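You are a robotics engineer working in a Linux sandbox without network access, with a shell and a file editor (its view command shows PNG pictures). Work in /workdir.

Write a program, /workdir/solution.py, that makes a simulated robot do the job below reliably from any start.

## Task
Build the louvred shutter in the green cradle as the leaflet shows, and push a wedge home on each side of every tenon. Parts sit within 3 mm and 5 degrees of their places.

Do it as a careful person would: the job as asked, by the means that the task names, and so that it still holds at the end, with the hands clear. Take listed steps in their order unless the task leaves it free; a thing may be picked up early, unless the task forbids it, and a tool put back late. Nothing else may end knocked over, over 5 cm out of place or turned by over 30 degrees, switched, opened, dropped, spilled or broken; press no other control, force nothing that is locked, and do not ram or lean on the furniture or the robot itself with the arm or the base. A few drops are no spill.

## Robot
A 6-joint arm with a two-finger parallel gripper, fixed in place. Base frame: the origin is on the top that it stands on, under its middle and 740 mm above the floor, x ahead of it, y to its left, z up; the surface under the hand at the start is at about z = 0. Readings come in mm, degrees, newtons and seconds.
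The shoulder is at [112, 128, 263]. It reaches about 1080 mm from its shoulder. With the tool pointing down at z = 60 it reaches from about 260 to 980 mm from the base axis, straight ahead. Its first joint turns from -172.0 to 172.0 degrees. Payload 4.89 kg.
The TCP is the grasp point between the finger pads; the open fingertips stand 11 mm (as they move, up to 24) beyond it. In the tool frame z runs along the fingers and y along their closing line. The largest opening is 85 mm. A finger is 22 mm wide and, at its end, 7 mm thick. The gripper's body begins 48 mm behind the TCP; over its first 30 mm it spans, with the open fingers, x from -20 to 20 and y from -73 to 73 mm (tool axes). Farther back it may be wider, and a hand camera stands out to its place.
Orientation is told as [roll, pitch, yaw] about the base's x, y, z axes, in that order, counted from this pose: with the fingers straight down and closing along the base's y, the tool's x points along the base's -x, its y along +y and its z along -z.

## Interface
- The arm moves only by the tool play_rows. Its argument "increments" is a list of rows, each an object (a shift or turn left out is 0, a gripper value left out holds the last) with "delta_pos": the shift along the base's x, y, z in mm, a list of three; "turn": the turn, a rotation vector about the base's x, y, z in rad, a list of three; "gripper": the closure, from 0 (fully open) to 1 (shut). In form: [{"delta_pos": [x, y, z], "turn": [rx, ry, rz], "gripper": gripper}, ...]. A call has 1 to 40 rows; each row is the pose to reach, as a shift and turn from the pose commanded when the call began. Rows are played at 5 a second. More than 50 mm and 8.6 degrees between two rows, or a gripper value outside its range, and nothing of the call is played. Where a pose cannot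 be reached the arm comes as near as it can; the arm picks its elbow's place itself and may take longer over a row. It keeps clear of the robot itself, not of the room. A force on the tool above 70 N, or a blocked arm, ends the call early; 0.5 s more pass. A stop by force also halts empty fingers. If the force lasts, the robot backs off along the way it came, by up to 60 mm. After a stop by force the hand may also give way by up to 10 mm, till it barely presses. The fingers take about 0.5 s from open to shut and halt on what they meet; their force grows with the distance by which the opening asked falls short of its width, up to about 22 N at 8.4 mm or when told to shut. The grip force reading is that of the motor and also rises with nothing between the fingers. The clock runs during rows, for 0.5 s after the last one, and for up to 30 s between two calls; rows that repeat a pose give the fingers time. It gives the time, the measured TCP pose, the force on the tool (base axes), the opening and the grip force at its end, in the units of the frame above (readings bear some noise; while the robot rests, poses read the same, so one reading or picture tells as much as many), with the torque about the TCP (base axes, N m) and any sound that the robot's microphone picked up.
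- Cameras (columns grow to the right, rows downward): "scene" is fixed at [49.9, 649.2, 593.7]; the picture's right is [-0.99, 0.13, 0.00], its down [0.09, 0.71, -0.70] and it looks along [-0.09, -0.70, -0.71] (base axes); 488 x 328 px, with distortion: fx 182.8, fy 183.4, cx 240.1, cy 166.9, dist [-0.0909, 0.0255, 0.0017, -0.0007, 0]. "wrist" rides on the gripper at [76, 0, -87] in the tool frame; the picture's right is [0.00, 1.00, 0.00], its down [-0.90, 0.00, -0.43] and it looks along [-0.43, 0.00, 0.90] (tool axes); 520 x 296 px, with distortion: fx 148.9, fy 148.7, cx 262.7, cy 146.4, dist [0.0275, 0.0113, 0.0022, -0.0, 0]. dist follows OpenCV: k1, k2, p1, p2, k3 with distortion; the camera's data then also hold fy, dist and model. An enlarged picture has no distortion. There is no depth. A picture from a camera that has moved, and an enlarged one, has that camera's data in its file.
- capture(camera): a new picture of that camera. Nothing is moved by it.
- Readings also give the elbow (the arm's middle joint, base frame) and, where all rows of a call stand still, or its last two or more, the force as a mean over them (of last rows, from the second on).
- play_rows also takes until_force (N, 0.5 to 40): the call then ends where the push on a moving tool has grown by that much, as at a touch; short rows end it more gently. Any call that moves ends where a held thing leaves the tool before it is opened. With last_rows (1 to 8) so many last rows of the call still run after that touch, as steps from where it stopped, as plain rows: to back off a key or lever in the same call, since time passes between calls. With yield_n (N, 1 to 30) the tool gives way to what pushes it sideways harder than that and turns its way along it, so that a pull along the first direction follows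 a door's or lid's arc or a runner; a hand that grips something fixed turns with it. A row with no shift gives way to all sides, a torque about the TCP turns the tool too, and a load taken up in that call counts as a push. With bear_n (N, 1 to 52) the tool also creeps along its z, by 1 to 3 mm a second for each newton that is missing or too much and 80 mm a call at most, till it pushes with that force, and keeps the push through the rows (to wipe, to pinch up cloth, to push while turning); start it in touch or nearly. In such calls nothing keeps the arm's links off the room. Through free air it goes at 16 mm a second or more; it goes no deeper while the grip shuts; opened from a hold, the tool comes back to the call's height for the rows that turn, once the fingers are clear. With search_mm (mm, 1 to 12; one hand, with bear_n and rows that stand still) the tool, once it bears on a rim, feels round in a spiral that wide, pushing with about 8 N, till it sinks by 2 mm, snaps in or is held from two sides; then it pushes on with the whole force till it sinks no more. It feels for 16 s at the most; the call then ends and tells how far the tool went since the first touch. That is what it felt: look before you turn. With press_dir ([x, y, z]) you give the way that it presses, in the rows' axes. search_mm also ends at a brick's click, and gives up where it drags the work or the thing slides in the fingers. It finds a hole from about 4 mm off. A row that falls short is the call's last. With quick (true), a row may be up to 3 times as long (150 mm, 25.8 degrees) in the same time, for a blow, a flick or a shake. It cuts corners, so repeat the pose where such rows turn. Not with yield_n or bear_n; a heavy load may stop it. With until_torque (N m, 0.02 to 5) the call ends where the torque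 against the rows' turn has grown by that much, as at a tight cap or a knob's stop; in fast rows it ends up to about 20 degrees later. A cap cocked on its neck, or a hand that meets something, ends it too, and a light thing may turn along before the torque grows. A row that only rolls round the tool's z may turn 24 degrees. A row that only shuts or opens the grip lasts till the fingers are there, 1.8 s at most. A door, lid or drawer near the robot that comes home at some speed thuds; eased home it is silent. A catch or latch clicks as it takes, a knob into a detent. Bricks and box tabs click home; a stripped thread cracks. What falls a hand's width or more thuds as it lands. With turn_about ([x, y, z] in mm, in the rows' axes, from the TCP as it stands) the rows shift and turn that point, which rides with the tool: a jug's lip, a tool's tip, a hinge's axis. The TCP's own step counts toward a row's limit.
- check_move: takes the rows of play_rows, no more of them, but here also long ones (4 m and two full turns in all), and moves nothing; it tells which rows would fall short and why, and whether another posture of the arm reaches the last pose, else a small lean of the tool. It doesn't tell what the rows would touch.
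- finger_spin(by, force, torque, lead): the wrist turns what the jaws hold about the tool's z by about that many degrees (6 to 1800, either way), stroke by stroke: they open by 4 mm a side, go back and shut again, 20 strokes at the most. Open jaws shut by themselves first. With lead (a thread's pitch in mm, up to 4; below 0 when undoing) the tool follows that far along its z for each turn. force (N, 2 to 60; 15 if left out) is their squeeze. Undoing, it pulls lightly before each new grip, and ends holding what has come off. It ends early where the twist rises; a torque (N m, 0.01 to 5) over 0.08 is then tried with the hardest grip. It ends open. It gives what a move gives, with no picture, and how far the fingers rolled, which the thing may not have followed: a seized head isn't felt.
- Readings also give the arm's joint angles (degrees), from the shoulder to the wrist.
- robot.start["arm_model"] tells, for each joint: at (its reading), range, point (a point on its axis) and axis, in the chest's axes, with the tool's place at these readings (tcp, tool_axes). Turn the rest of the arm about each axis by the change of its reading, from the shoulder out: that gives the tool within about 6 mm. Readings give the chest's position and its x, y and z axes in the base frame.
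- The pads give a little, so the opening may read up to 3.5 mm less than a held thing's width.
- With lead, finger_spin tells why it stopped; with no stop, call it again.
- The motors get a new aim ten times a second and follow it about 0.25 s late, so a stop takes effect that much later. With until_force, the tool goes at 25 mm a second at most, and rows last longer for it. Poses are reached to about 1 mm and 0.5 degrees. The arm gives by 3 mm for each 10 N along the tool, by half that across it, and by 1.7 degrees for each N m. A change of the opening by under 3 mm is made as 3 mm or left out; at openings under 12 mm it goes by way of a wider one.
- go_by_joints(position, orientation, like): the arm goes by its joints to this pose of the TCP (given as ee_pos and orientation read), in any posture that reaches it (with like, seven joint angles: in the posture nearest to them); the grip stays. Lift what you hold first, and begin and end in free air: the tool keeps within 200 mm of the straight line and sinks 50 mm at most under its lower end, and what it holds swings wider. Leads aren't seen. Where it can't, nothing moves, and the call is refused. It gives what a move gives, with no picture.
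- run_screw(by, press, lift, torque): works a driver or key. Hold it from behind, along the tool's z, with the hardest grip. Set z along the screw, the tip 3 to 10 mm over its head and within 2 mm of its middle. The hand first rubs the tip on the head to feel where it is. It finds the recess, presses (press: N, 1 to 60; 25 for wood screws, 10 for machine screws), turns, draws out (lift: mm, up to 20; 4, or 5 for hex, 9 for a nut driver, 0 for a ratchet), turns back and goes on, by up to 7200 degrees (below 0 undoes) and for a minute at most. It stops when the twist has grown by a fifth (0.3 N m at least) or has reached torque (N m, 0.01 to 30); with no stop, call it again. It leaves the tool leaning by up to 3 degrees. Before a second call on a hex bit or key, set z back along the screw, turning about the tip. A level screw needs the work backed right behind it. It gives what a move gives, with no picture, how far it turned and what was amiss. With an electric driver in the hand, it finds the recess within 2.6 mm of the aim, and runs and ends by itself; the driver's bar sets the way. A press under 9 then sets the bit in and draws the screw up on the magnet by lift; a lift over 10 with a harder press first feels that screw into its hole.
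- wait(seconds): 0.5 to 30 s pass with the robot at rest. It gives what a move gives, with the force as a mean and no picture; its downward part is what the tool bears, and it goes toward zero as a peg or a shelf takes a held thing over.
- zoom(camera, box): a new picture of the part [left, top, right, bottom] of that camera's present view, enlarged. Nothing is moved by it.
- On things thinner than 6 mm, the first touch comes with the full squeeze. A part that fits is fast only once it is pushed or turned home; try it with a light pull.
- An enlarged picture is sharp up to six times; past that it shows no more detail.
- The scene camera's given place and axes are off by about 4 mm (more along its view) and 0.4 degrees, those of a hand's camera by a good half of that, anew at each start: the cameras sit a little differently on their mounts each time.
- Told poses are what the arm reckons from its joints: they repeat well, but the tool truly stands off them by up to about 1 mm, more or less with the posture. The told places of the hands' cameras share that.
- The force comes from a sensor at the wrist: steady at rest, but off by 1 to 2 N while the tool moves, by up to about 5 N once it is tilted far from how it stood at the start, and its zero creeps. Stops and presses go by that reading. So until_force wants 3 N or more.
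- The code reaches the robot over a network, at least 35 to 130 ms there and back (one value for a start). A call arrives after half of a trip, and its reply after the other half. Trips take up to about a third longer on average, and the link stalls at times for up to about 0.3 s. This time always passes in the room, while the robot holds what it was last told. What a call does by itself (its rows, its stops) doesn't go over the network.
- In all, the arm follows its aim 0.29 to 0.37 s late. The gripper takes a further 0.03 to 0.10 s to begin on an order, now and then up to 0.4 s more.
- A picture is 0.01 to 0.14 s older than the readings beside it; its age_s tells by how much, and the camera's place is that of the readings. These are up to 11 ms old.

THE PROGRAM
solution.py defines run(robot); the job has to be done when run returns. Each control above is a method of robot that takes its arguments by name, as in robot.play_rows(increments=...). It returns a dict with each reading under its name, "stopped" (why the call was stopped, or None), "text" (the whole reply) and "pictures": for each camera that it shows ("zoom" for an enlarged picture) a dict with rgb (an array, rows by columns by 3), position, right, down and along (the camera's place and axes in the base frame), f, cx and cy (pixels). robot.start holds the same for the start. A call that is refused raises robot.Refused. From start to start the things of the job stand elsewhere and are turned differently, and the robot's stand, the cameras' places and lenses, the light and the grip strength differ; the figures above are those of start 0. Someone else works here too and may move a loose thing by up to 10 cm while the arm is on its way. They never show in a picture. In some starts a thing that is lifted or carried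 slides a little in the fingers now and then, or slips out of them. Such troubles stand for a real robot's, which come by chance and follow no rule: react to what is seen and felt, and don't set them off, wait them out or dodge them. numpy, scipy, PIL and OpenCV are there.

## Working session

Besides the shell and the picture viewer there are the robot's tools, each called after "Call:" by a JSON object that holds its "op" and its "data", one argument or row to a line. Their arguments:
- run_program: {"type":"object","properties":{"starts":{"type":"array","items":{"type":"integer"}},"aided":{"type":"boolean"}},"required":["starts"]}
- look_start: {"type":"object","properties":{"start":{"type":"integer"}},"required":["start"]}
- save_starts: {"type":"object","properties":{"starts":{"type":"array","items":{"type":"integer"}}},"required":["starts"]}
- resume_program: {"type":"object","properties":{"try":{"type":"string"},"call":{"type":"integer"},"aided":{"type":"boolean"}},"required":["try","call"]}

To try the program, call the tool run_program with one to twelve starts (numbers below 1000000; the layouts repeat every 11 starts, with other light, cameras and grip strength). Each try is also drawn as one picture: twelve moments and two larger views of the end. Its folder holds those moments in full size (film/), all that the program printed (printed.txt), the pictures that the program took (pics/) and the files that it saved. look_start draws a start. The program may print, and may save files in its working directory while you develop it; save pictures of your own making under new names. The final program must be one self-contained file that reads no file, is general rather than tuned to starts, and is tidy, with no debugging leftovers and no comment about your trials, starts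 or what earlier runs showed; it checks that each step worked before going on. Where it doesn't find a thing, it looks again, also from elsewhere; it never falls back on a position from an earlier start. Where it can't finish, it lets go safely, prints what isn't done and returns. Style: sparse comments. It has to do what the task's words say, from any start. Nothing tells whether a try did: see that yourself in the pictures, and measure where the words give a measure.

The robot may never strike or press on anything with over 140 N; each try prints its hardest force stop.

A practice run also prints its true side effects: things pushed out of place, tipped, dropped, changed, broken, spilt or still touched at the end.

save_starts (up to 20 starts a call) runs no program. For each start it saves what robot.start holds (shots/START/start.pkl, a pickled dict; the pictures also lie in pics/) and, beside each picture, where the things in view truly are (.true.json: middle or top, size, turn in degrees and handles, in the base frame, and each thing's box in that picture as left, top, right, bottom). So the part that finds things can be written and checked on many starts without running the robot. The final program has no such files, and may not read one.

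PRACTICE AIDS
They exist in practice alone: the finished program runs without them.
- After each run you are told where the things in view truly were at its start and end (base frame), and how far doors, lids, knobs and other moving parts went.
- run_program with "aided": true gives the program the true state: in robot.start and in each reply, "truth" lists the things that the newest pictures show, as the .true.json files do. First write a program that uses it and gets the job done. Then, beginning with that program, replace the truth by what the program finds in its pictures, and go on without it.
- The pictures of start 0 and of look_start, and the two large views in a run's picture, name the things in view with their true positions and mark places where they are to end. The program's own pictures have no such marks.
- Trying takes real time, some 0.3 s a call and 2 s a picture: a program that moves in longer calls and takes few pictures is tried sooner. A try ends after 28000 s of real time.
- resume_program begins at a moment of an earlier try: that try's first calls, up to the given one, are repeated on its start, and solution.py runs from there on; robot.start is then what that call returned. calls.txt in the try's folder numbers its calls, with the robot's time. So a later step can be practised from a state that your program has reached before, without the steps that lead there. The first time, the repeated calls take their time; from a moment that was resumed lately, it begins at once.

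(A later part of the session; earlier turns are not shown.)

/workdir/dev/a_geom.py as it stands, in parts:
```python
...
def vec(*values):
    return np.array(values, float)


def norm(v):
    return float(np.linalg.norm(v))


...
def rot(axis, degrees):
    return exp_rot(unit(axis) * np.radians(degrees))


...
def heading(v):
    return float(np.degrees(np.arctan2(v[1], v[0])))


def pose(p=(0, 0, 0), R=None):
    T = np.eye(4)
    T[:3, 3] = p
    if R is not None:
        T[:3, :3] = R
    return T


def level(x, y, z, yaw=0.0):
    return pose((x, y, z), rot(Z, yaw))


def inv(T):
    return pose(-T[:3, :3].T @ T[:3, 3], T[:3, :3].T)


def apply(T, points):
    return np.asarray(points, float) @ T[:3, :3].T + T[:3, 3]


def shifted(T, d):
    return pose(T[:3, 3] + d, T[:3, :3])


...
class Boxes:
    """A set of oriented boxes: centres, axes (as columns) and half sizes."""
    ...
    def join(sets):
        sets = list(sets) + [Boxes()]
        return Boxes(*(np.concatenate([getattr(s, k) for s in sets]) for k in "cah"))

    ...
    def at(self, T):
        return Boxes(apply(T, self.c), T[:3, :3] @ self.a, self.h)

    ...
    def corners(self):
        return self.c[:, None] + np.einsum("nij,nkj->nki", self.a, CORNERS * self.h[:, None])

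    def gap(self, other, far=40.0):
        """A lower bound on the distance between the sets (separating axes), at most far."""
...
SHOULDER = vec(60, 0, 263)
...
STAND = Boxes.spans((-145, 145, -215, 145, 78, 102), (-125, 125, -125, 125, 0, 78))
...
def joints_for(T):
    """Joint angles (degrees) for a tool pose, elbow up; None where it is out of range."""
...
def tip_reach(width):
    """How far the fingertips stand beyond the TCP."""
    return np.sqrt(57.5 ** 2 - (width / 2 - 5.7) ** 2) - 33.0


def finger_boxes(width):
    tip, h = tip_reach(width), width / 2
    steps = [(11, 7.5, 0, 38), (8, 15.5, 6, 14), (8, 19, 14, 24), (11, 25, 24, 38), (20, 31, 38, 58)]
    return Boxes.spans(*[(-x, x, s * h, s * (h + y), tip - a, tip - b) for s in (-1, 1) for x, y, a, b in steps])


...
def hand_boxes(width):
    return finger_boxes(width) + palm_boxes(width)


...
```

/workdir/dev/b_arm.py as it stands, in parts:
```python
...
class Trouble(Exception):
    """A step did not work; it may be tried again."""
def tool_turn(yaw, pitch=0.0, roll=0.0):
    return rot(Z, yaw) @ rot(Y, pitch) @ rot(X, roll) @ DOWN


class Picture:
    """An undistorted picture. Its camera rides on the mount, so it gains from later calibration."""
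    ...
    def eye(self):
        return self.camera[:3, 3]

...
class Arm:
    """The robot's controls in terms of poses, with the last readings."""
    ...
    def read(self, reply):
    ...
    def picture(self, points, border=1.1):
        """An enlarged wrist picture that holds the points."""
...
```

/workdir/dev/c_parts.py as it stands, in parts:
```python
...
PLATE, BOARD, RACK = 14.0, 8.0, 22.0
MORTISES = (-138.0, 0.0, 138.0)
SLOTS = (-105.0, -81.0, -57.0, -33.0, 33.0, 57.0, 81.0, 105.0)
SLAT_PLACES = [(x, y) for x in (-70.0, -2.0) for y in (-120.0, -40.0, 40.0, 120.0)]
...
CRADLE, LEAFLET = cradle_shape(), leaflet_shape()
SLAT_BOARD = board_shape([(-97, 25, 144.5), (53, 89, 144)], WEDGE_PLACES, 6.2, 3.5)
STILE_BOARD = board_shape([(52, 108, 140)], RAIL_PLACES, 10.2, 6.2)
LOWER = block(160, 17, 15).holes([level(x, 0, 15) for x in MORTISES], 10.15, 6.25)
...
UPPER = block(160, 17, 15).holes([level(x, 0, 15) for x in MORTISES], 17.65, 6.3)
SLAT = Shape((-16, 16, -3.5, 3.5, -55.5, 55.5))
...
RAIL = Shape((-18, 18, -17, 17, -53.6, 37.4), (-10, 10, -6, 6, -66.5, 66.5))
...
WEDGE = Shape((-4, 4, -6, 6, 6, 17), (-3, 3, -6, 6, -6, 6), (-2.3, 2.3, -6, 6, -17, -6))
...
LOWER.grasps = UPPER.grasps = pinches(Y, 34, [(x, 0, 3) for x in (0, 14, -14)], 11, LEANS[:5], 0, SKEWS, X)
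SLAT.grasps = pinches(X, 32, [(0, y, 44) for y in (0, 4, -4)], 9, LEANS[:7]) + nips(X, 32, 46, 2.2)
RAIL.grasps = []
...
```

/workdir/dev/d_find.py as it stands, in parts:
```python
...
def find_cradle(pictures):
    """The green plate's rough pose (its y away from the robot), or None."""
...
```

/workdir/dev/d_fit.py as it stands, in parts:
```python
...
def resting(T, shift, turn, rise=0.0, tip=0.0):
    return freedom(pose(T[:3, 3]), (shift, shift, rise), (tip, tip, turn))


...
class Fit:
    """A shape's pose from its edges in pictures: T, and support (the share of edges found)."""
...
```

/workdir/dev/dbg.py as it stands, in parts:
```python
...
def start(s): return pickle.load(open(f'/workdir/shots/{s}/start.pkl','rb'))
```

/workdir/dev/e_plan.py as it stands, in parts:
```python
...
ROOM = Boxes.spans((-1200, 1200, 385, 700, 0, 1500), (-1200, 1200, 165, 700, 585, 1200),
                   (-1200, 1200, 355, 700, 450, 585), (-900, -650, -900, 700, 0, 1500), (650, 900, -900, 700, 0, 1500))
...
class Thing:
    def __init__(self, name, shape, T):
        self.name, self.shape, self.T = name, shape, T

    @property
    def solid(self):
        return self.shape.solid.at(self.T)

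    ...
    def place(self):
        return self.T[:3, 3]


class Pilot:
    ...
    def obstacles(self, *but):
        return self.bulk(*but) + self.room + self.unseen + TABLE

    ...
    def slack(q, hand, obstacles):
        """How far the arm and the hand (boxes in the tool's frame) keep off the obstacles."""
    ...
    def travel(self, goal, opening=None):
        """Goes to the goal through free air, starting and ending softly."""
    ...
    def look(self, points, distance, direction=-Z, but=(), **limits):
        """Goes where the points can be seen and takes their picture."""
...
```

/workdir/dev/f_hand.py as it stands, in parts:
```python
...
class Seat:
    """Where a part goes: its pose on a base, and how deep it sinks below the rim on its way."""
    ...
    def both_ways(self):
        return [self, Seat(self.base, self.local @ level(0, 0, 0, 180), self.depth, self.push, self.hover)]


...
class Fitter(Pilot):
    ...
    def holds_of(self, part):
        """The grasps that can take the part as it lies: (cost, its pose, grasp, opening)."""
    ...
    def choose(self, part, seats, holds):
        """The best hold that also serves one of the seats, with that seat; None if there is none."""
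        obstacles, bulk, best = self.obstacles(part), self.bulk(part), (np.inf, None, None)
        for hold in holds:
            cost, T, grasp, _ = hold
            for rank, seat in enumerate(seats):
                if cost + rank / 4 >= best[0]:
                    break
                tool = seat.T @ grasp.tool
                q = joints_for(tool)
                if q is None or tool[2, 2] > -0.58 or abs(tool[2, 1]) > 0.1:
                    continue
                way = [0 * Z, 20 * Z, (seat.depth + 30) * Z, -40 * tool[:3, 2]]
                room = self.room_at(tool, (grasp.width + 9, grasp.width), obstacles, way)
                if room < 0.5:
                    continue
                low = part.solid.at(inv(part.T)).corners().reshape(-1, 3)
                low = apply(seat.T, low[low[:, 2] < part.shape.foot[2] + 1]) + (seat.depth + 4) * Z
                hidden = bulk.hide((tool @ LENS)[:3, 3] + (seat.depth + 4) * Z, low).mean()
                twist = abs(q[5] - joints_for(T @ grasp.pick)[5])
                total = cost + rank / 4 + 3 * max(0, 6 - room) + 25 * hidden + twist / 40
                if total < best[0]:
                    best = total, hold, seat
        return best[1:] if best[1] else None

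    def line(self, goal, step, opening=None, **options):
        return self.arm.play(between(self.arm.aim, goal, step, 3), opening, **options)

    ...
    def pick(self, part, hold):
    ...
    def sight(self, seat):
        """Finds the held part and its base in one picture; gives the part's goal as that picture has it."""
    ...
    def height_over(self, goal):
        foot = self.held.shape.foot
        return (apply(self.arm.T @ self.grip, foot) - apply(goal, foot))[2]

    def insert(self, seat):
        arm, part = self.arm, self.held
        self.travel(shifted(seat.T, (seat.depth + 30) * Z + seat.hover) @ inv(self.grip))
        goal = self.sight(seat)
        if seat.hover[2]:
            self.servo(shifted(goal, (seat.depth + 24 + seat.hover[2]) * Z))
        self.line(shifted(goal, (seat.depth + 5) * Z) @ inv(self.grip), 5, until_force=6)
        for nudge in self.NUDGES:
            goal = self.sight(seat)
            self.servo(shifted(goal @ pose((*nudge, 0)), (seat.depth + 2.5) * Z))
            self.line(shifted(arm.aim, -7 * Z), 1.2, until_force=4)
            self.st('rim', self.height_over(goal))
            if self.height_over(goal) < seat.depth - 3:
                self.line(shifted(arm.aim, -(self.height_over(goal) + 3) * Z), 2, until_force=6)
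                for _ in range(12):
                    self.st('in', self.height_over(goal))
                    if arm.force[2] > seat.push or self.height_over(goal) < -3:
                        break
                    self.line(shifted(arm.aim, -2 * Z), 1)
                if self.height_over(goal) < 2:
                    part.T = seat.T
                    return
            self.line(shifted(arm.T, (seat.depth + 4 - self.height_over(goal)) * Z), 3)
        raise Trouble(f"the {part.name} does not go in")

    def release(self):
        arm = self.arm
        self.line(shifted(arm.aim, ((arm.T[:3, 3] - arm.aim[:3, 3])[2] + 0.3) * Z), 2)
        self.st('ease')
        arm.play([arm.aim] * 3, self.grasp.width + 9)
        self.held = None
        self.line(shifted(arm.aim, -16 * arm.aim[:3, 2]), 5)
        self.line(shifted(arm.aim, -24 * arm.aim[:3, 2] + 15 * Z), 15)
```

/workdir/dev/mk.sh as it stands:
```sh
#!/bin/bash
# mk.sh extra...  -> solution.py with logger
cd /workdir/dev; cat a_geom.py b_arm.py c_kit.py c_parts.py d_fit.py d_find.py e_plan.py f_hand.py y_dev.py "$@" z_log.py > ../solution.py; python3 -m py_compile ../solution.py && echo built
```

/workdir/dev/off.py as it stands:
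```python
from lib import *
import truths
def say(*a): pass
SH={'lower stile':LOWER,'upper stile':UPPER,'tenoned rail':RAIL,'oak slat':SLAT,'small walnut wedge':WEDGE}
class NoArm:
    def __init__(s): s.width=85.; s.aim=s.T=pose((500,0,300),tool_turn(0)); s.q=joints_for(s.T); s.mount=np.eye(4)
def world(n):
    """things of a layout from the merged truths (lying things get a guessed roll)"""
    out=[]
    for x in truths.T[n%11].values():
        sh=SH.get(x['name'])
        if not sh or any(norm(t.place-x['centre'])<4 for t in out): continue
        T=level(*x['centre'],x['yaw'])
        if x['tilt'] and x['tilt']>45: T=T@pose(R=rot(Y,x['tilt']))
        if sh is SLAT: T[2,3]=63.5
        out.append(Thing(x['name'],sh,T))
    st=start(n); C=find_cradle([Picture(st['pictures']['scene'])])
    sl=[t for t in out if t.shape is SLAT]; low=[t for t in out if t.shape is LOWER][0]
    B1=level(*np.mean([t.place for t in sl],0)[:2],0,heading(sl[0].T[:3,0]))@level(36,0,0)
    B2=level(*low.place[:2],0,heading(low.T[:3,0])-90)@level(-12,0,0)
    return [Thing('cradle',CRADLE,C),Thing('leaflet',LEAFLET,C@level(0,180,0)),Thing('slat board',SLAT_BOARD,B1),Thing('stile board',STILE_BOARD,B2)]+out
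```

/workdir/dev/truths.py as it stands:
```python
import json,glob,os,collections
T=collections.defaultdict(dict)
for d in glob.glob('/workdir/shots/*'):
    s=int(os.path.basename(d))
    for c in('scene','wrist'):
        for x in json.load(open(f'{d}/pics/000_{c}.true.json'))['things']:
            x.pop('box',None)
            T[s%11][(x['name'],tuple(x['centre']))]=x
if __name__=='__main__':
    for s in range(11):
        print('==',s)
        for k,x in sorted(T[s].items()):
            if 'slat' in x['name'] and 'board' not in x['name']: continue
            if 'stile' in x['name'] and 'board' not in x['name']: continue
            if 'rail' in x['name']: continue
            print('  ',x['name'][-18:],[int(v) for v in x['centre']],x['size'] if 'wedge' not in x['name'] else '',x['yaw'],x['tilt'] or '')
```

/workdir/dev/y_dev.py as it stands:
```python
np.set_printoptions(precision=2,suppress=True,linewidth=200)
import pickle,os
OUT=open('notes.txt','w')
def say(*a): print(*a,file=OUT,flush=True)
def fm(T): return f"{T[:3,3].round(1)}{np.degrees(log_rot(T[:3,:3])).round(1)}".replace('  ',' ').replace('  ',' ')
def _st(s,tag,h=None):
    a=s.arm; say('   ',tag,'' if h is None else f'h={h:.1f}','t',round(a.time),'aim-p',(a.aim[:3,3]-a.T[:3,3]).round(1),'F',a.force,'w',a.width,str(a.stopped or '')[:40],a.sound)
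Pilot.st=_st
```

```bash
cd /workdir/dev && cat > t17.py <<'E'
from off import *
p=Fitter(NoArm()); p.things=world(10); C=p.things[0].T; p.room=ROOM.at(C)
of=lambda sh:[x for x in p.things if x.shape is sh]
low=of(LOWER)[0]; low.T=C@level(0,0,29)
sl=of(SLAT); sl[0].T=low.T@level(-105,0,56.5,45); x=sl[1]
print(x.place)
for h in p.holds_of(x):
    g=h[2]
    for seat in Seat(low,level(-81,0,56.5,45),14,8).both_ways():
        T=seat.T@g.tool; q=joints_for(T)
        print(round(h[0]),g.lean,g.pads[:3,3].round(),None if q is None else (q.round(),round(p.slack(q,hand_boxes(41),p.obstacles(x)),1),round(finger_boxes(41).at(T).gap(sl[0].solid),1)),T[:3,2].round(2))
E
python3 t17.py
```

```text
[288.  -23.   63.5]
12 25 [ 0. -0. 43.] (array([ 3., 42., 75., 92., 89.,  2.]), -3.7, -3.7) [-0.42  0.   -0.91]
12 25 [ 0. -0. 43.] None [ 0.42 -0.   -0.91]
16 25 [ 0.  4. 43.] (array([ 3., 42., 74., 91., 89.,  2.]), -7.3, -7.3) [-0.42  0.   -0.91]
16 25 [ 0.  4. 43.] None [ 0.42 -0.   -0.91]
18 25 [ 0. -4. 43.] (array([ 3., 41., 76., 92., 89.,  2.]), -0.0, -0.0) [-0.42  0.   -0.91]
18 25 [ 0. -4. 43.] None [ 0.42 -0.   -0.91]
19 38 [ 0. -1. 43.] (array([ 2., 50., 61., 73., 88.,  2.]), -7.5, -7.5) [-0.62  0.   -0.79]
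19 38 [ 0. -1. 43.] None [ 0.62 -0.   -0.79]
22 38 [ 0.  3. 43.] (array([ 2., 51., 60., 73., 88.,  2.]), -10.6, -10.6) [-0.62  0.   -0.79]
22 38 [ 0.  3. 43.] None [ 0.62 -0.   -0.79]
25 38 [ 0. -5. 43.] (array([ 2., 50., 62., 74., 88.,  2.]), -4.3, -4.3) [-0.62  0.   -0.79]
25 38 [ 0. -5. 43.] None [ 0.62 -0.   -0.79]
27 38 [ 0. 11. 46.] (array([ 2., 52., 57., 71., 88.,  2.]), -12.5, -12.5) [-0.62  0.   -0.79]
27 38 [ 0. 11. 46.] None [ 0.62 -0.   -0.79]
30 45 [ 0. 11. 44.] (array([ 2., 58., 48., 61., 88.,  2.]), -12.5, -12.5) [-0.71  0.   -0.71]
30 45 [ 0. 11. 44.] None [ 0.71 -0.   -0.71]
34 52 [ 0. 11. 42.] (array([ 2., 64., 38., 50., 88.,  1.]), -12.5, -12.5) [-0.79  0.   -0.62]
34 52 [ 0. 11. 42.] None [ 0.79 -0.   -0.62]
```

```bash
cd /workdir/dev && python3 - <<'E'
s=open('f_hand.py').read()
s=s.replace('''                low = part.solid.at(inv(part.T)).corners().reshape(-1, 3)
                low = apply(seat.T, low[low[:, 2] < part.shape.foot[2] + 1]) + (seat.depth + 4) * Z
''','''                low = part.shape.solid.at(seat.T).corners().reshape(-1, 3)
                low = low[low[:, 2] < low[:, 2].min() + 1] + (seat.depth + 4) * Z
''')
s=s.replace('''        """The best hold that also serves one of the seats, with that seat; None if there is none."""''','''        """The best hold that also serves one of the seats: (cost, hold, seat), or None."""''')
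s=s.replace("        return best[1:] if best[1] else None","        return best if best[1] else None")
s=s.replace('''                self.line(shifted(arm.aim, -(self.height_over(goal) + 3) * Z), 2, until_force=6)
                for _ in range(12):
                    self.st('in', self.height_over(goal))
                    if arm.force[2] > seat.push or self.height_over(goal) < -3:
                        break
                    self.line(shifted(arm.aim, -2 * Z), 1)
''','''                self.line(shifted(arm.aim, -self.height_over(goal) * Z), 2, until_force=6)
                for _ in range(20):
                    self.st('in', self.height_over(goal))
                    if arm.force[2] > seat.push or self.height_over(goal) < (-3 if seat.push > 5 else 1):
                        break
                    self.line(shifted(arm.aim, -2.5 * Z), 1.3)
''')
s=s.replace('''    def release(self):''','''    def set_down(self, seat):
        arm, part = self.arm, self.held
        self.travel(shifted(seat.T, 30 * Z) @ inv(self.grip))
        self.sight(seat)
        self.line(shifted(seat.T, 5 * Z) @ inv(self.grip), 5, until_force=5)
        self.line(shifted(arm.aim, -12 * Z), 1, until_force=4)
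        self.st('set', self.height_over(seat.T))
        part.T = arm.T @ self.grip
        part.T = pose(part.place * (1, 1, 0) + seat.T[2, 3] * Z, seat.T[:3, :3])

    def release(self):''')
open('f_hand.py','w').write(s)
s=open('c_parts.py').read()
s=s.replace("for y in (0, 4, -4)], 9","for y in (0, 4, -4, 7, -7)], 9")
open('c_parts.py','w').write(s)
s=open('e_plan.py').read()
s=s.replace('''        self.name, self.shape, self.T = name, shape, T
''','''        self.name, self.shape, self.T = name, shape, T
        self.sure, self.seat = True, None
''')
open('e_plan.py','w').write(s)
E
cat > g_job.py <<'E'
# ---------------------------------------------------------------- the job


class Builder(Fitter):
    def loose(self, shape):
        return [t for t in self.things if t.shape is shape and not t.seat]

    def spots(self, part):
        """Free level places on the table and the boards, the handiest first."""
        boards = [t for t in self.things if t.shape in (SLAT_BOARD, STILE_BOARD)]
        bulk, found = self.bulk(part) + STAND, []
        for x, y in itertools.product(range(-560, 561, 40), range(-240, 121, 40)):
            p = apply(self.cradle.T, (x, y, 0))
            p[2] = BOARD * any((np.abs(apply(inv(b.T), p))[:2] < (95, 135)).all() for b in boards)
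            room = Boxes([p + 101 * Z], [self.cradle.T[:3, :3]], [(50, 50, 100)]).gap(bulk, 2) > 0
            reach = norm((p - SHOULDER)[:2])
            if room and 330 < reach < 760:
                found.append((abs(reach - 540) + norm(p - part.place) / 4, p))
        return [p for _, p in sorted(found, key=lambda spot: spot[0])][:10]

    def rests(self, part, upright):
        """Seats in which a part can wait to be taken anew."""
        if upright and part.shape is SLAT:
            seats = [Seat(board, level(x, y, BOARD + 55.5), 14, 8) for board in self.loose(SLAT_BOARD) for x, y in SLAT_PLACES]
            return [way for seat in seats for way in seat.both_ways()
                    if all(norm(t.place - seat.T[:3, 3]) > 25 for t in self.loose(SLAT))]
        R = np.eye(3) if upright else part.T[:3, :3]
        height = -part.shape.solid.at(pose(R=R)).corners()[..., 2].min()
        seats = [Seat(None, pose(p + height * Z, rot(Z, yaw) @ R), 0, 0) for p in self.spots(part) for yaw in range(0, 360, 30)]
        bulk = self.bulk(part)
        return [seat for seat in seats if part.shape.solid.at(shifted(seat.T, 2 * Z)).gap(bulk, 2) > 1]

    def plan(self, part, seat, relays=2):
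        """The first move that brings the part towards the seat: (cost, hold, seat), or None."""
        holds = self.holds_of(part)
        move = self.choose(part, seat.both_ways(), holds)
        if move or not holds:
            return move and (move[0] - 2 * holds[0][0], *move[1:])
        for further in range(relays):
            rests = self.rests(part, upright=not further)
            for _ in range(8):
                move = self.choose(part, rests, holds)
                if not move:
                    break
                was, part.T = part.T, move[2].T
                onward = self.plan(part, seat, further)
                part.T = was
                if onward:
                    return move
                rests.remove(move[2])
        return None

    def next_move(self, shape, seat):
        for relays in (0, 2):
            moves = [(move, part) for part in self.loose(shape) if part.sure for move in [self.plan(part, seat, relays)] if move]
            if moves:
                (_, hold, target), part = min(moves, key=lambda move: move[0][0])
                return part, hold, target
        raise Trouble("no part is within reach")

    def fill(self, shape, seat):
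        while True:
            part, hold, target = self.next_move(shape, seat)
            g = hold[2]; say('== grasp', part.name, part.place.round(), round(hold[0], 1), g.lean, g.width, g.pads[:3, 3].round(), 'to', target.T[:3, 3].round(), 'call', len(LOG._log))
            self.pick(part, hold)
            self.insert(target) if target.base else self.set_down(target)
            self.release()
            pic = self.arm.picture(part.solid.corners()); f = Fit(part.shape, part.T, [pic], resting(part.T, 1, 1, 6 * (shape is WEDGE), 1), self.bulk(part)); say('after', fm(inv(part.T) @ f.T), round(f.support, 2))
            if target.base is seat.base:
                part.seat, part.T = seat, seat.T
                return part

    def steps(self):
        lower = yield LOWER, Seat(self.cradle, level(0, 0, PLATE + 15), 18, 12)
        aside = self.cradle.T[:3, :3] @ vec(14, -14, 0)
        for x in SLOTS:
            yield SLAT, Seat(lower, level(x, 0, 56.5, 45), 14, 8, aside)
        for x in MORTISES:
            yield RAIL, Seat(lower, level(x, 0, 68.6), 13, 14, (0, 0, 80))
        upper = yield UPPER, Seat(lower, level(0, 0, 121), 29, 25)
        for x, side in itertools.product(MORTISES, (-1, 1)):
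            yield WEDGE, Seat(upper, level(x + 13.6 * side, 0, 21), 11, 3)


E
cat > t18.py <<'E'
from off import *
import time
for n in map(int,sys.argv[1:]):
  for flip in (0,180):
    p=Builder(NoArm()); p.things=world(n); p.cradle=p.things[0]; p.room=ROOM.at(p.cradle.T)
    lying=[t for t in p.things if t.T[2,2]<0.5]
    if flip and not lying: continue
    for t in lying: t.T=pose(t.place,rot(Z,flip)@t.T[:3,:3]); t.T[2,3]+=-t.solid.corners()[...,2].min()+(8 if t.shape is WEDGE and t.place[2]>9 else 0)
    gen=p.steps(); part=None; out=[]; t0=time.time()
    try:
      while True:
        shape,seat=gen.send(part)
        if not p.loose(shape): part=None; continue
        for k in range(4):
            try: part,hold,target=p.next_move(shape,seat)
            except Trouble: out.append('FAIL '+str([(t.name[-5:],t.place.round().tolist(),len(p.holds_of(t))) for t in p.loose(shape)])); part=p.loose(shape)[0]; part.seat=seat; part.T=seat.T; break
            out.append(f"{part.name[-5:].strip()[0]}{hold[2].lean}/{hold[0]:.0f}"+('' if target.base is seat.base else '>R')); part.T=target.T
            if target.base is seat.base: part.seat=seat; part.T=seat.T; break
    except StopIteration: pass
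    print(n,flip,' '.join(out),round(time.time()-t0,1))
E
python3 t18.py 0 1 2 3 4 5 6 7 8 9 10
```

```text
0 0 s0/10 s0/0 s0/6 s0/6 s0/6 s0/0 s0/6 s0/6 s0/6 r25/12 r12/6 r0/0 s0/0 w25/12 w25/12 w0/0 w0/0 9.8
1 0 s0/10 s25/12 s0/3 s0/6 s0/6 s0/0 s0/6 s0/6 s0/6 r0/0 r12/6 r90/83>R r52/31 s-12/6 w0/0 w0/0 FAIL [('wedge', [241.0, -182.0, 4.0], 0), ('wedge', [188.0, 134.0, 17.0], 0)] FAIL [('wedge', [188.0, 134.0, 17.0], 0)] 8.4
1 180 s0/10 s25/12 s0/3 s0/6 s0/6 s0/0 s0/6 s0/6 s0/6 r0/0 r12/6 r78/81>R r45/28 s-12/6 w0/0 w0/0 FAIL [('wedge', [241.0, -182.0, 4.0], 0), ('wedge', [188.0, 134.0, 17.0], 0)] FAIL [('wedge', [188.0, 134.0, 17.0], 0)] 6.7
2 0 s0/10 s0/0 s0/6 s0/6 s0/6 s0/0 s0/6 s0/6 s0/6 r-12/6 r12/6 r0/0 s0/0 w25/12 w25/12 w0/0 FAIL [('wedge', [631.0, 98.0, 7.0], 0)] 9.7
2 180 s0/10 s0/0 s0/6 s0/6 s0/6 s0/0 s0/6 s0/6 s0/6 r-12/6 r12/6 r0/0 s0/0 w25/12 w25/12 w0/0 FAIL [('wedge', [631.0, 98.0, 7.0], 0)] 10.2
3 0 s0/10 s0/0 s0/6 s0/6 s0/6 s0/0 s0/6 s0/6 s0/6 r25/12 r12/6 r45/24 s0/0 w12/6 w0/0 w0/0 w0/0 w0/0 10.2
3 180 s0/10 s0/0 s0/6 s0/6 s0/6 s0/0 s0/6 s0/6 s0/6 r25/12 r12/6 r-115/58>R r-38/20 s0/0 w12/6 w0/0 w0/0 w0/0 w0/0 13.8
4 0 s0/10 s25/12 s0/3 s0/6 s0/6 s0/0 s0/6 s0/6 s0/6 r0/0 r12/6 FAIL [(' rail', [987.0, 164.0, 18.0], 0)] s12/32 w38/27 w25/12 w0/0 6.1
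4 180 s0/10 s25/12 s0/3 s0/6 s0/6 s0/0 s0/6 s0/6 s0/6 r0/0 r12/6 FAIL [(' rail', [987.0, 164.0, 18.0], 0)] s12/32 w38/27 w25/12 w0/0 6.1
5 0 s12/21 s12/6 s12/18 s12/13 s0/6 s0/0 s0/6 s0/6 s0/6 r25/12 r12/6 r-38/19 s0/0 w12/6 w-12/6 w0/25 w0/0 w0/0 10.4
6 0 s0/10 s25/12 s-12/9 s0/6 s0/6 s0/0 s0/6 s0/6 s0/6 r0/0 r12/6 r0/0 s12/6 w25/12 w-12/6 w0/0 FAIL [('wedge', [263.0, -87.0, 12.0], 0)] 6.0
6 180 s0/10 s25/12 s-12/9 s0/6 s0/6 s0/0 s0/6 s0/6 s0/6 r0/0 r12/6 r0/0 s12/6 w25/12 w-12/6 w0/0 FAIL [('wedge', [263.0, -87.0, 12.0], 0)] 6.1
7 0 s0/10 s25/12 s0/3 s0/6 s0/6 s0/0 s0/6 s0/6 s0/6 r0/0 r12/6 r90/64>R r-38/24 s0/20 w38/27 w0/0 FAIL [('wedge', [164.0, -72.0, 17.0], 0)] 6.5
7 180 s0/10 s25/12 s0/3 s0/6 s0/6 s0/0 s0/6 s0/6 s0/6 r0/0 r12/6 r90/67>R r-38/24 s0/20 w38/27 w0/0 FAIL [('wedge', [164.0, -72.0, 17.0], 0)] 6.4
8 0 s-12/21 s12/6 s12/18 s12/13 s0/6 s0/0 s0/6 s0/6 s0/6 r-38/19 r12/6 r65/32>R r-45/28 s0/0 w12/6 w12/6 w0/0 w0/0 FAIL [('wedge', [567.0, 93.0, 4.0], 0)] 10.3
8 180 s-12/21 s12/6 s12/18 s12/13 s0/6 s0/0 s0/6 s0/6 s0/6 r-38/19 r12/6 r90/45>R r52/32 s0/0 w12/6 w12/6 w0/0 w0/0 FAIL [('wedge', [567.0, 93.0, 4.0], 0)] 10.3
9 0 s0/10 s0/0 s0/6 s0/6 s0/6 s0/0 s0/6 s0/6 s0/6 r0/0 r12/6 r-38/19 s0/0 w0/0 w0/0 w0/0 8.7
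10 0 s0/10 s25/12 s0/3 s0/6 s0/6 s0/0 s0/6 s0/6 s0/6 r0/0 r12/6 r0/0 s0/0 w52/46 w12/6 w12/6 w0/0 w0/0 w0/0 6.9
10 180 s0/10 s25/12 s0/3 s0/6 s0/6 s0/0 s0/6 s0/6 s0/6 r0/0 r12/6 r0/0 s0/0 w12/6 w12/6 w0/0 w0/0 w0/0 FAIL [('wedge', [579.0, -160.0, 4.0], 0)] 7.3
```

```bash
cd /workdir/dev && python3 - <<'E'
from off import *
W={n:[(t.name,t.T.round(4).tolist()) for t in world(n)[2:]] for n in range(11)}
open('w_world.py','w').write('WORLD='+repr(W)+'\n')
E
cat > e9.py <<'E'
def rectpts(T,x0,x1,y0,y1,z=0): return apply(T,[(x,y,z) for x in (x0,(x0+x1)/2,x1) for y in (y0,(y0+y1)/2,y1)])
def run(robot):
    a=Arm(robot); p=Builder(a)
    if 'RESUME' in globals():
        st=pickle.loads(RESUME); a.mount,a.bias=st['mount'],st['bias']; a.read(robot.start); a.aim=a.T.copy(); a.lens=st['lens']
    C=find_cradle([Picture(robot.start['pictures']['scene']),Picture(robot.start['pictures']['wrist'],a)])
    p.cradle=cr=Thing('cradle',CRADLE,C); p.room=ROOM.at(C); p.things=[cr,Thing('leaflet',LEAFLET,C@level(0,180,0))]
    L=[x for x in robot.start['truth'] if x['name']=='lower stile'][0]['centre']
    n=min(WORLD,key=lambda n:norm(np.array([T for k,T in WORLD[n] if k=='lower stile'][0])[:3,3]-L))
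    SH={'lower stile':LOWER,'upper stile':UPPER,'tenoned rail':RAIL,'oak slat':SLAT,'small walnut wedge':WEDGE,'slat board':SLAT_BOARD,'stile board':STILE_BOARD}
    for k,T in WORLD[n]:
        T=np.array(T); u,_,v=np.linalg.svd(T[:3,:3]); T[:3,:3]=u@v; p.things.append(Thing(k,SH[k],T)); p.things[-1].sure=T[2,2]>.5
    h=heading(C[:3,0]); plate=rectpts(C,-180,180,-80,80,12)
    pics=[p.look(plate,280,but=p.things,yaws=[h+y]) for y in (90,0,270)]
    f=Fit(CRADLE,C,pics,resting(C,5,1.5),calibrate=True); cr.T=C=f.T; say('cradle',fm(C),f.support,fm(a.mount))
    gen=p.steps(); part=None
    try:
      while True:
        shape,seat=gen.send(part)
        if shape is UPPER:
            box=rectpts(C,-165,165,-20,20,140)
            p.look(box,230,but=p.things); p.look(np.vstack([box,box-Z*120]),260,-Z+C[:3,1]*1.2,but=p.things); p.NUDGES=p.NUDGES[:3]
        part=p.fill(shape,seat)
        if shape in (LOWER,UPPER):
            pic=p.look(part.solid.corners(),200,but=[part]); f=Fit(shape,part.T,[pic],resting(part.T,1,.3)); say('stile',fm(inv(C)@f.T),f.support); part.T=f.T
        if shape is UPPER:
            for x in MORTISES: p.look(rectpts(part.T,x-25,x+25,-20,20,15),130,but=p.things)
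        if shape is WEDGE:
            top=apply(seat.T,(0,0,17)); T=pose(top+Z*(tip_reach(0)+6),tool_turn(heading(C[:3,0])+90)); 
            if joints_for(T) is None: T=T@pose(R=rot(Z,180))
            p.travel(shifted(T,Z*20),0); a.picture(rectpts(seat.T,-25,25,-20,20,0)); p.line(T,6); p.line(shifted(T,-Z*32),2,until_force=4)
            for k in range(14):
                p.st('press',a.T[2,3]-tip_reach(0)-seat.base.place[2]-15)
                if a.force[2]>45: break
                p.line(shifted(a.aim,-Z*3),1.5)
            p.line(shifted(a.T,Z*30),10); p.look(rectpts(seat.T,-25,25,-20,20,0),130,-Z+C[:3,1]*.8,but=p.things)
    except (StopIteration,Trouble) as e: print(repr(e))
E
sed -i 's/f_hand.py y_dev.py/f_hand.py g_job.py y_dev.py/' mk.sh; ./mk.sh w_world.py e9.py
```

```text
built
```

Call:
{"op": "run_program", "data": {
  "starts": [10],
  "aided": true
}}

```text
start 10: the program ran to its end; ended at 547 s after 373 calls; force stops 0; side effects: none; picture: runs/020_start10/film.png
truly, at the start (base frame, mm): lower stile middle [823.0, 377.0, 23.0], turned -42.0 degrees; upper stile middle [872.0, 432.0, 23.0], turned -42.0 degrees; tenoned rail middle [679.0, 382.0, 76.0], turned -132.0 degrees; tenoned rail middle [761.0, 308.0, 76.0], turned -132.0 degrees; tenoned rail middle [843.0, 235.0, 76.0], turned -132.0 degrees; oak slat middle [336.0, 25.0, 64.0], turned -135.0 degrees; oak slat middle [288.0, -23.0, 64.0], turned -135.0 degrees; oak slat middle [392.0, -32.0, 64.0], turned -135.0 degrees; oak slat middle [344.0, -80.0, 64.0], turned -135.0 degrees; oak slat middle [449.0, -88.0, 64.0], turned -135.0 degrees; oak slat middle [401.0, -136.0, 64.0], turned -135.0 degrees; oak slat middle [506.0, -145.0, 64.0], turned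 -135.0 degrees; oak slat middle [457.0, -193.0, 64.0], turned -135.0 degrees; small walnut wedge middle [579.0, -160.0, 3.0], turned 135.0 degrees; small walnut wedge middle [360.0, -166.0, 25.0], turned 120.0 degrees; small walnut wedge middle [359.0, -264.0, 25.0], turned 81.0 degrees
truly, at the end (base frame, mm): lower stile middle [609.0, 113.0, 29.0], turned -135.0 degrees; upper stile middle [826.0, 402.0, 23.0], turned -41.0 degrees; tenoned rail middle [609.0, 113.0, 98.0], turned -135.0 degrees; tenoned rail middle [706.0, 211.0, 98.0], turned -135.0 degrees; oak slat middle [666.0, 170.0, 86.0], turned 90.0 degrees; oak slat middle [683.0, 188.0, 86.0], turned -90.0 degrees; oak slat middle [585.0, 90.0, 86.0], turned -90.0 degrees; oak slat middle [551.0, 56.0, 86.0], turned -90.0 degrees; oak slat middle [649.0, 154.0, 86.0], turned -90.0 degrees; oak slat middle [568.0, 73.0, 86.0], turned -90.0 degrees; oak slat middle [632.0, 136.0, 86.0], turned -90.0 degrees; small walnut wedge middle [360.0, -166.0, 25.0], turned 120.0 degrees; stile parts board middle [815.0, 368.0, 11.0], turned -132.0 degrees; shutter cradle middle [608.0, 113.0, 16.0], turned -135.0 degrees
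Lost('the upper stile is not where it was')
```

```bash
cd /workdir/runs/020_start10 && grep -v "servo\|ease\|lift\|shut\|down" notes.txt | cut -c1-135 | awk 'NR>12' | head -150
```

```text
    in h=2.6 t 48 aim-p [ 0.2  0.2 -3.2] F [-1.1  0.3  6. ] w 34.0  
    in h=2.6 t 49 aim-p [ 0.2  0.3 -5.7] F [-1.4 -1.5  8.8] w 34.0  
    in h=2.5 t 50 aim-p [ 0.2  0.3 -8.1] F [-5.4 -0.5 18.1] w 34.0  
  held [-0.1 -0. 0. ][-0. -2. -0.1] 0.83 105 slid [-0.3 -0.1 -2.2][-0. -0.3 -0.1] 0.85
  base [0.7 0.5 0. ][ 0. 0. -0.1] 0.78 57 [0.16 0.16 0.52]
    rim h=13.6 t 62 aim-p [ 0.2 -0.1 -0.1] F [-0.1  0.  -1.1] w 34.0  
    in h=2.2 t 64 aim-p [0. 0. 0.] F [0.6 0.4 0.5] w 34.0 stopped in row 7: the force on the tool  
    in h=2.2 t 65 aim-p [ 0.2  0.2 -2.5] F [-0.2 -0.1  5. ] w 34.0  
    in h=2.1 t 66 aim-p [ 0.   0.4 -4.9] F [-3.9  1.1 10.2] w 34.0  
    in h=2.0 t 68 aim-p [ 0.   0.4 -7.3] F [-6.6  0.6 17.6] w 34.0  
after [0.6 0.6 0. ][-0. -0. -0.] 0.87
stile [-0. 0.5 29. ][ 0. 0. -0.1] 0.8615028044546669
== grasp oak slat [288. -23.  64.] 12.5 25 32 [ 0. -0. 43.] to [683. 187.  86.] call 49
pre oak slat [0.6 1.1 0. ][-0. -0.2 0.1] 0.71 122
  held [-0.3 0.5 -0. ][ 0.1 -0.7 0.2] 0.71 166 slid [-0.5 0.6 0.8][-0. -0.7 0.1] 0.71
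  base [-0.3 0.2 0. ][0. 0. 0.2] 0.86 73 [0.06 0.07 0.25]
  held [-0. -0. -0.][0. 0.1 0.1] 0.72 169 slid [-0. -0. -0.1][0. 0.2 0.1] 0.72
  base [-0.3 -0.1 0. ][0. 0. 0.1] 0.86 80 [0.07 0.07 0.29]
    rim h=9.8 t 103 aim-p [-1.3  0.3 -0.2] F [1.9 0.4 0.2] w 32.0  
    in h=0.2 t 105 aim-p [-1.2  0.1 -0.4] F [2.3 0.2 0.1] w 32.0  
    in h=0.1 t 106 aim-p [-1.6 -0.  -2.8] F [1.  0.4 7.6] w 32.0  
    in h=-0.1 t 107 aim-p [-2.   0.1 -5.1] F [ 0.   0.4 12.5] w 32.0  
after [-0.2 0. 0. ][-0.1 -0.2 -0.1] 0.74
== grasp oak slat [336.  25.  64.] 3.0 0 32 [ 0.  4. 43.] to [666. 170.  86.] call 73
pre oak slat [1.2 0.3 0.1][ 0.7 0.1 -0.2] 0.69 163
  held [-2.2 0.7 -0. ][-0.1 -1.9 0. ] 0.67 120 slid [ 0.3 0.5 -3.2][-0. -1.3 -0. ] 0.74
  base [-0.4 0.1 0. ][0. 0. 0.1] 0.81 55 [0.1  0.11 0.4 ]
  held [-0. -0.3 -0. ][0.3 0.2 0.2] 0.71 112 slid [-0.2 -0.1 0.4][0.1 0.1 0.5] 0.69
  base [-0.4 -0.1 0. ][0. 0. 0.] 0.79 82 [0.08 0.09 0.3 ]
    rim h=8.7 t 140 aim-p [-0.9 -0.5  0.8] F [0.1 0.  0.4] w 32.0  
    in h=1.0 t 141 aim-p [-0.7 -0.3 -0.2] F [-0.1  0.2  1.1] w 32.0  
    in h=0.9 t 142 aim-p [-0.9 -0.2 -2.6] F [-1.4 -0.4  7. ] w 32.0  
    in h=0.9 t 144 aim-p [-1.4 -0.1 -5.1] F [-1.7 -0.7 11.7] w 32.0  
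after [0.2 0.5 0. ][ 0.2 -0.1 -0.1] 0.77
== grasp oak slat [ 401. -136.   64.] 6.0 0 32 [ 0. -4. 43.] to [649. 153.  86.] call 96
pre oak slat [0.3 1.1 0.1][-0.1 -0. 0.1] 0.71 163
  held [ 0.4 0.5 -0. ][-0.4 -0.3 -0. ] 0.7 125 slid [-0.3 0.5 0.9][-0.4 -0.5 0. ] 0.7
  base [-0.2 -0.1 0. ][ 0. 0. -0.] 0.8 56 [0.08 0.09 0.39]
  held [-0.1 -0. -0. ][-0. 0.9 -0.2] 0.7 113 slid [ 0.1 -0. -0.3][ 0. 1. -0.2] 0.7
  base [-0.4 0.1 0. ][0. 0. 0.] 0.77 71 [0.07 0.09 0.3 ]
    rim h=13.8 t 172 aim-p [0. 0. 0.] F [0.1 0.1 0.5] w 32.0 stopped in row 6: the force on the tool  
  held [ 0.1 0. -0. ][ 0. -0.9 0.1] 0.75 107 slid [-0.7 0.1 1. ][-0.1 -1.1 0. ] 0.75
  base [-0.6 0. 0. ][0. 0. 0.2] 0.76 85 [0.07 0.08 0.3 ]
    rim h=9.2 t 182 aim-p [-0.2 -0.2  0.3] F [0.  0.1 0.3] w 32.0  
    in h=0.1 t 184 aim-p [ 0.1 -0.2  0.2] F [ 0.5  0.2 -0.3] w 32.0  
    in h=-0.2 t 185 aim-p [-0.1 -0.3 -2. ] F [-0.4  0.3  4. ] w 32.0  
    in h=-0.1 t 186 aim-p [-0.7 -0.3 -4.6] F [-1.6  0.  11.3] w 32.0  
after [-0.4 -0.5 0. ][-0.6 -0.1 -0.2] 0.78
== grasp oak slat [ 457. -193.   64.] 6.0 0 32 [ 0. -4. 43.] to [632. 136.  86.] call 126
pre oak slat [-0.6 1.3 0.1][-0. -0.1 0. ] 0.74 161
  held [ 0.3 0.5 -0. ][-0.3 0.1 -0.1] 0.68 122 slid [-0.5 0.4 1. ][-0.3 -0.2 -0. ] 0.69
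  base [-0.3 -0.1 0. ][ 0. 0. -0.1] 0.8 47 [0.08 0.08 0.39]
  held [-0.1 0. -0. ][ 0. 0.1 -0. ] 0.71 109 slid [-0.9 0.1 1. ][-0.1 -0.1 -0.1] 0.71
  base [-0.3 -0.2 0. ][ 0. 0. -0.] 0.79 73 [0.06 0.07 0.32]
    rim h=9.3 t 216 aim-p [-0.7 -0.4  0.2] F [-0.1  0.5 -0.3] w 32.0  
    in h=-0.1 t 218 aim-p [-0.5 -0.5  0.3] F [0.3 0.6 0.4] w 32.0  
    in h=-0.1 t 219 aim-p [-0.6 -0.4 -2.2] F [-0.7  0.1  5.5] w 32.0  
    in h=-0.3 t 220 aim-p [-1.1 -0.5 -4.5] F [-1.5  0.2 12.1] w 32.0  
after [-0.4 -0.1 0. ][-0.5 -0. -0.2] 0.75
== grasp oak slat [344. -80.  64.] 0.0 0 32 [ 0.  0. 43.] to [585.  90.  86.] call 149
pre oak slat [-0.4 0.8 0.1][-0.2 -0.1 0.2] 0.69 164
  held [ 0.4 0.5 -0. ][-0.4 0.3 -0.5] 0.7 127 slid [-0.5 0.5 1.2][-0.4 -0.3 0.1] 0.71
  base [-0.5 0. 0. ][0. 0. 0.] 0.81 73 [0.06 0.07 0.28]
  held [-0. -0. -0.][ 0. -0.1 0.1] 0.72 111 slid [-0.7 0.1 0.8][-0.1 -0.3 0.1] 0.72
  base [-0.4 -0.1 0. ][0. 0. 0.1] 0.82 103 [0.05 0.06 0.27]
    rim h=9.3 t 249 aim-p [-0.5 -0.1  0.2] F [0.3 0.3 0.1] w 32.0  
    in h=-0.1 t 251 aim-p [-0.7 -0.1  0.2] F [0.2 0.1 0.1] w 32.0  
    in h=-0.2 t 252 aim-p [-0.9 -0.1 -2.2] F [-0.7  0.7  5.2] w 32.0  
    in h=0.0 t 253 aim-p [-1.4 -0.2 -4.9] F [-2.2  0.7 12.7] w 32.0  
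after [-0.4 -0.2 0. ][ 0.2 -0. 0. ] 0.77
== grasp oak slat [ 506. -145.   64.] 6.0 0 32 [ 0. -4. 43.] to [568.  73.  86.] call 172
pre oak slat [0.2 0.8 0.1][ 0. -0.1 0.1] 0.77 162
  held [-0.6 0.2 -0. ][0.3 0.3 0. ] 0.7 122 slid [-1.4 0.3 1. ][0.2 0.1 0. ] 0.71
  base [-0.7 0.6 0. ][ 0. 0. -0.1] 0.8 56 [0.09 0.1  0.38]
  held [-0.1 -0. 0. ][ 0.1 -0.1 -0.1] 0.69 109 slid [-0.4 0.3 0.4][-0.2 -0.2 -0.3] 0.69
  base [-0.6 0.2 0. ][0. 0. 0.1] 0.8 92 [0.06 0.07 0.28]
    rim h=13.4 t 281 aim-p [0. 0. 0.] F [0.  0.5 0.5] w 32.0 stopped in row 6: the force on the tool  
  held [-0.1 0. -0. ][ 0. 1. -0.1] 0.7 109 slid [ 0.4 0.3 -0.7][-0.2 1.2 -0.3] 0.71
  base [-0.1 0.2 0. ][0. 0. 0.] 0.81 85 [0.06 0.08 0.28]
    rim h=14.0 t 285 aim-p [0. 0. 0.] F [-0.1  0.6  0.4] w 32.0 stopped in row 5: the force on the tool  
  held [ 0.2 0.3 -0. ][-0.4 -0.9 0. ] 0.75 104 slid [-0.7 0.2 1.1][-0.2 -1.2 0.2] 0.75
  base [-0.6 0.3 0. ][0. 0. 0.] 0.81 91 [0.07 0.07 0.3 ]
    rim h=13.1 t 295 aim-p [0. 0. 0.] F [-0.5  0.3 -0.4] w 32.0 stopped in row 6: the force on the tool  
  held [-0. 0.1 -0. ][-0.1 0.2 0.1] 0.73 108 slid [-0.7 0.2 0.8][-0.2 0. 0.1] 0.73
  base [-0.7 0.1 0. ][0. 0. 0.] 0.81 89 [0.07 0.07 0.3 ]
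    rim h=10.0 t 299 aim-p [-0.5  0.1 -0.5] F [0.5 0.8 0.2] w 32.0  
    in h=0.1 t 301 aim-p [-0.4 -0.2 -0.6] F [0.1 1.2 2. ] w 32.0  
    in h=0.1 t 302 aim-p [-0.6 -0.2 -3.1] F [-1.5  0.9  8.1] w 32.0  
after [-0.2 0. 0. ][-0.4 0. -0.2] 0.77
== grasp oak slat [449. -88.  64.] 6.0 0 32 [ 0. -4. 43.] to [551.  56.  86.] call 210
pre oak slat [0.1 1. 0.1][-0.3 -0.1 0.1] 0.77 163
  held [ 1.4 0.3 -0. ][ 0.2 1.6 -0. ] 0.56 123 slid [1.2 0.2 2.4][0.3 2. 0. ] 0.72
  base [-0.3 0.1 0. ][ 0. 0. -0.] 0.78 61 [0.1  0.11 0.34]
  held [-1.9 1.4 -0. ][-1.2 -0.8 -1. ] 0.58 112 slid [-1.8 0.4 -5.4][-0.3 -2.1 -0.6] 0.71
  base [-0.2 0.2 0. ][0. 0. 0.] 0.79 95 [0.07 0.09 0.28]
    rim h=14.3 t 328 aim-p [0. 0. 0.] F [-0.3  0.8  1.1] w 32.0 stopped in row 5: the force on the tool  
  held [-0.1 -0. 0. ][ 0. -0. 0.5] 0.69 110 slid [-0. -0.3 -0.1][0.3 0. 0.6] 0.68
  base [-0.4 -0.2 0. ][0. 0. 0.] 0.81 94 [0.07 0.09 0.28]
    rim h=9.6 t 334 aim-p [-0.1 -0.5 -0.1] F [0.2 0.8 0.1] w 32.0  
    in h=1.3 t 336 aim-p [-0.5 -0.5 -1.3] F [-0.6  0.7  3.5] w 32.0  
    in h=1.5 t 337 aim-p [-0.8 -0.1 -4. ] F [-1.6  0.  10.4] w 32.0  
after [0.2 0.8 0. ][-1.2 0. -0.1] 0.78
== grasp oak slat [392. -32.  64.] 6.0 0 32 [ 0. -4. 43.] to [534.  39.  86.] call 236
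pre oak slat [-0.5 0.6 0.1][-0.5 -0. 0.2] 0.68 160
  held [ 0.2 0.4 -0. ][-0.1 -0.4 -0.1] 0.71 120 slid [-0.3 0.5 0.7][-0.2 -0.6 -0.1] 0.71
  base [-0.6 0.8 0. ][ 0. 0. -0.2] 0.81 49 [0.13 0.12 0.34]
  held [-0.1 0.1 -0. ][-0.1 0.2 -0. ] 0.73 105 slid [-0.6 0.1 0.6][-0.1 0. -0. ] 0.73
  base [-0.4 0.7 0. ][ 0. 0. -0.2] 0.81 67 [0.11 0.11 0.32]
    rim h=9.7 t 364 aim-p [ 0.2 -0.6 -0.2] F [0.4 0.6 0.4] w 32.0  
    in h=0.2 t 366 aim-p [-0.4 -0.6 -0.3] F [-0.1  1.   0.1] w 32.0  
    in h=0.2 t 367 aim-p [-0.3 -0.5 -2.8] F [-0.8  0.2  5.2] w 32.0  
    in h=0.1 t 368 aim-p [-0.8 -0.3 -5.2] F [-2.1  0.5 12.8] w 32.0  
after [ 0.2 -0.6 0. ][ 0.1 -0. -0.1] 0.75
== grasp tenoned rail [843. 235.  76.] 0.0 0 34 [ 0.  0. 22.] to [706. 211.  98.] call 259
pre tenoned rail [ 0.1 0.7 -0.1][-0. -0.2 -0.1] 0.6 161
  held [ 0.8 0.5 -0. ][-0.1 -0.5 -0.1] 0.85 63 slid [ 1. 0.5 -0.4][-0.1 -0.5 -0.1] 0.85
  base [-1. 0.1 0. ][0. 0. 0.] 0.76 21 [0.36 0.36 0.88]
  held [ 0. -0. 0.][-0. 0.1 -0. ] 0.83 72 slid [ 0.1 -0. -0.2][ 0. 0.1 -0. ] 0.83
  base [-3. 0.1 0. ][ 0. 0. -0.] 0.86 10 [0.39 0.39 0.87]
    rim h=13.0 t 404 aim-p [0. 0. 0.] F [-0.1  0.3  0.3] w 34.0 stopped in row 6: the force on the tool  
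  held [-0. 0. 0.][-0. -0. 0.2] 0.83 70 slid [ 0.1 0. -0.2][-0. -0. 0.2] 0.83
  base [-2.9 0.1 0. ][ 0. 0. -0.] 0.63 13 [0.39 0.39 0.87]
    rim h=11.7 t 411 aim-p [0. 0. 0.] F [-0.2  0.1 -0.7] w 34.0 stopped in row 5: the force on the tool  
  held [0. 0. 0.][ 0. -0. 0.1] 0.83 70 slid [ 0.1 0. -0.2][0. 0. 0.1] 0.83
  base [-2.8 0.1 0. ][ 0. 0. -0.] 0.63 13 [0.39 0.39 0.87]
    rim h=12.5 t 418 aim-p [0. 0. 0.] F [-0.5  0.6  0.6] w 34.0 stopped in row 6: the force on the tool  
  held [0. 0. 0.][ 0. -0. 0.] 0.84 70 slid [ 0.1 0. -0.2][0. 0. 0.] 0.84
  base [ 0.9 -0.2 0. ][0. 0. 0.] 0.82 12 [0.38 0.37 0.87]
    rim h=12.3 t 427 aim-p [0. 0. 0.] F [0.  0.1 0.4] w 34.0 stopped in row 6: the force on the tool  
  held [-0. -0. 0.][-0. 0. -0.] 0.84 70 slid [ 0.1 -0. -0.1][-0. 0. -0.] 0.84
  base [-2.7 0. 0. ][ 0. 0. -0.] 0.63 13 [0.39 0.39 0.87]
    rim h=8.3 t 437 aim-p [-0.2  0.3  0.3] F [ 0.3  0.4 -0.1] w 34.0  
    in h=0.2 t 438 aim-p [0.1 0.3 0.1] F [-0.1  0.6  0.9] w 34.0  
    in h=0.1 t 439 aim-p [-0.1  0.2 -2.3] F [-0.8  1.   5. ] w 34.0  
    in h=0.0 t 441 aim-p [-0.4 -0.  -4.7] F [-2.   1.  11.7] w 34.0  
    in h=0.1 t 442 aim-p [-0.3  0.3 -7.3] F [-1.3  2.5 15.3] w 34.0  
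after [0.3 0.4 0. ][-0. -0.2 0.1] 0.59
== grasp tenoned rail [761. 308.  76.] 6.0 12 34 [ 0.  0. 22.] to [609. 113.  98.] call 313
pre tenoned rail [-0.7 -0.6 -0.1][0.1 0.2 0. ] 0.53 216
  held [ 0.2 0.6 -0. ][0.2 0.1 0.5] 0.7 90 slid [-0.3 0.6 2.7][0.2 0.2 0.4] 0.63
  base [-0.1 -0. 0. ][ 0. 0. -0.] 0.83 17 [0.22 0.23 0.95]
  held [-0.1 -0. 0. ][ 0. -0.1 -0.3] 0.63 93 slid [-0.1 -0. -0.2][ 0. -0. -0.3] 0.63
  base [ 0.6 -0.2 0. ][ 0. 0. -0.] 0.81 7 [0.21 0.35 0.99]
    rim h=11.7 t 481 aim-p [0. 0. 0.] F [ 0.4  0.6 -1.3] w 34.0 stopped in row 6: the force on the tool  
  held [ 0. -0. 0.][-0.1 -0.1 -0.1] 0.64 92 slid [ 0. -0. -0.1][-0.1 -0. -0.1] 0.64
  base [ 0.6 -0.3 0. ][ 0. 0. -0.] 0.82 7 [0.21 0.34 0.99]
    rim h=8.9 t 486 aim-p [-0.2 -0.3 -0.4] F [ 0.9  0.4 -0.1] w 34.0  
    in h=0.3 t 488 aim-p [-0.2 -0.5 -0.7] F [-0.1  0.3  2.3] w 34.0  
    in h=0.3 t 489 aim-p [-0.2 -0.6 -3.2] F [-2.   0.1  8.7] w 34.0  
    in h=0.2 t 490 aim-p [-0.3 -0.2 -5.6] F [-3.1  1.6 13.6] w 34.0  
```

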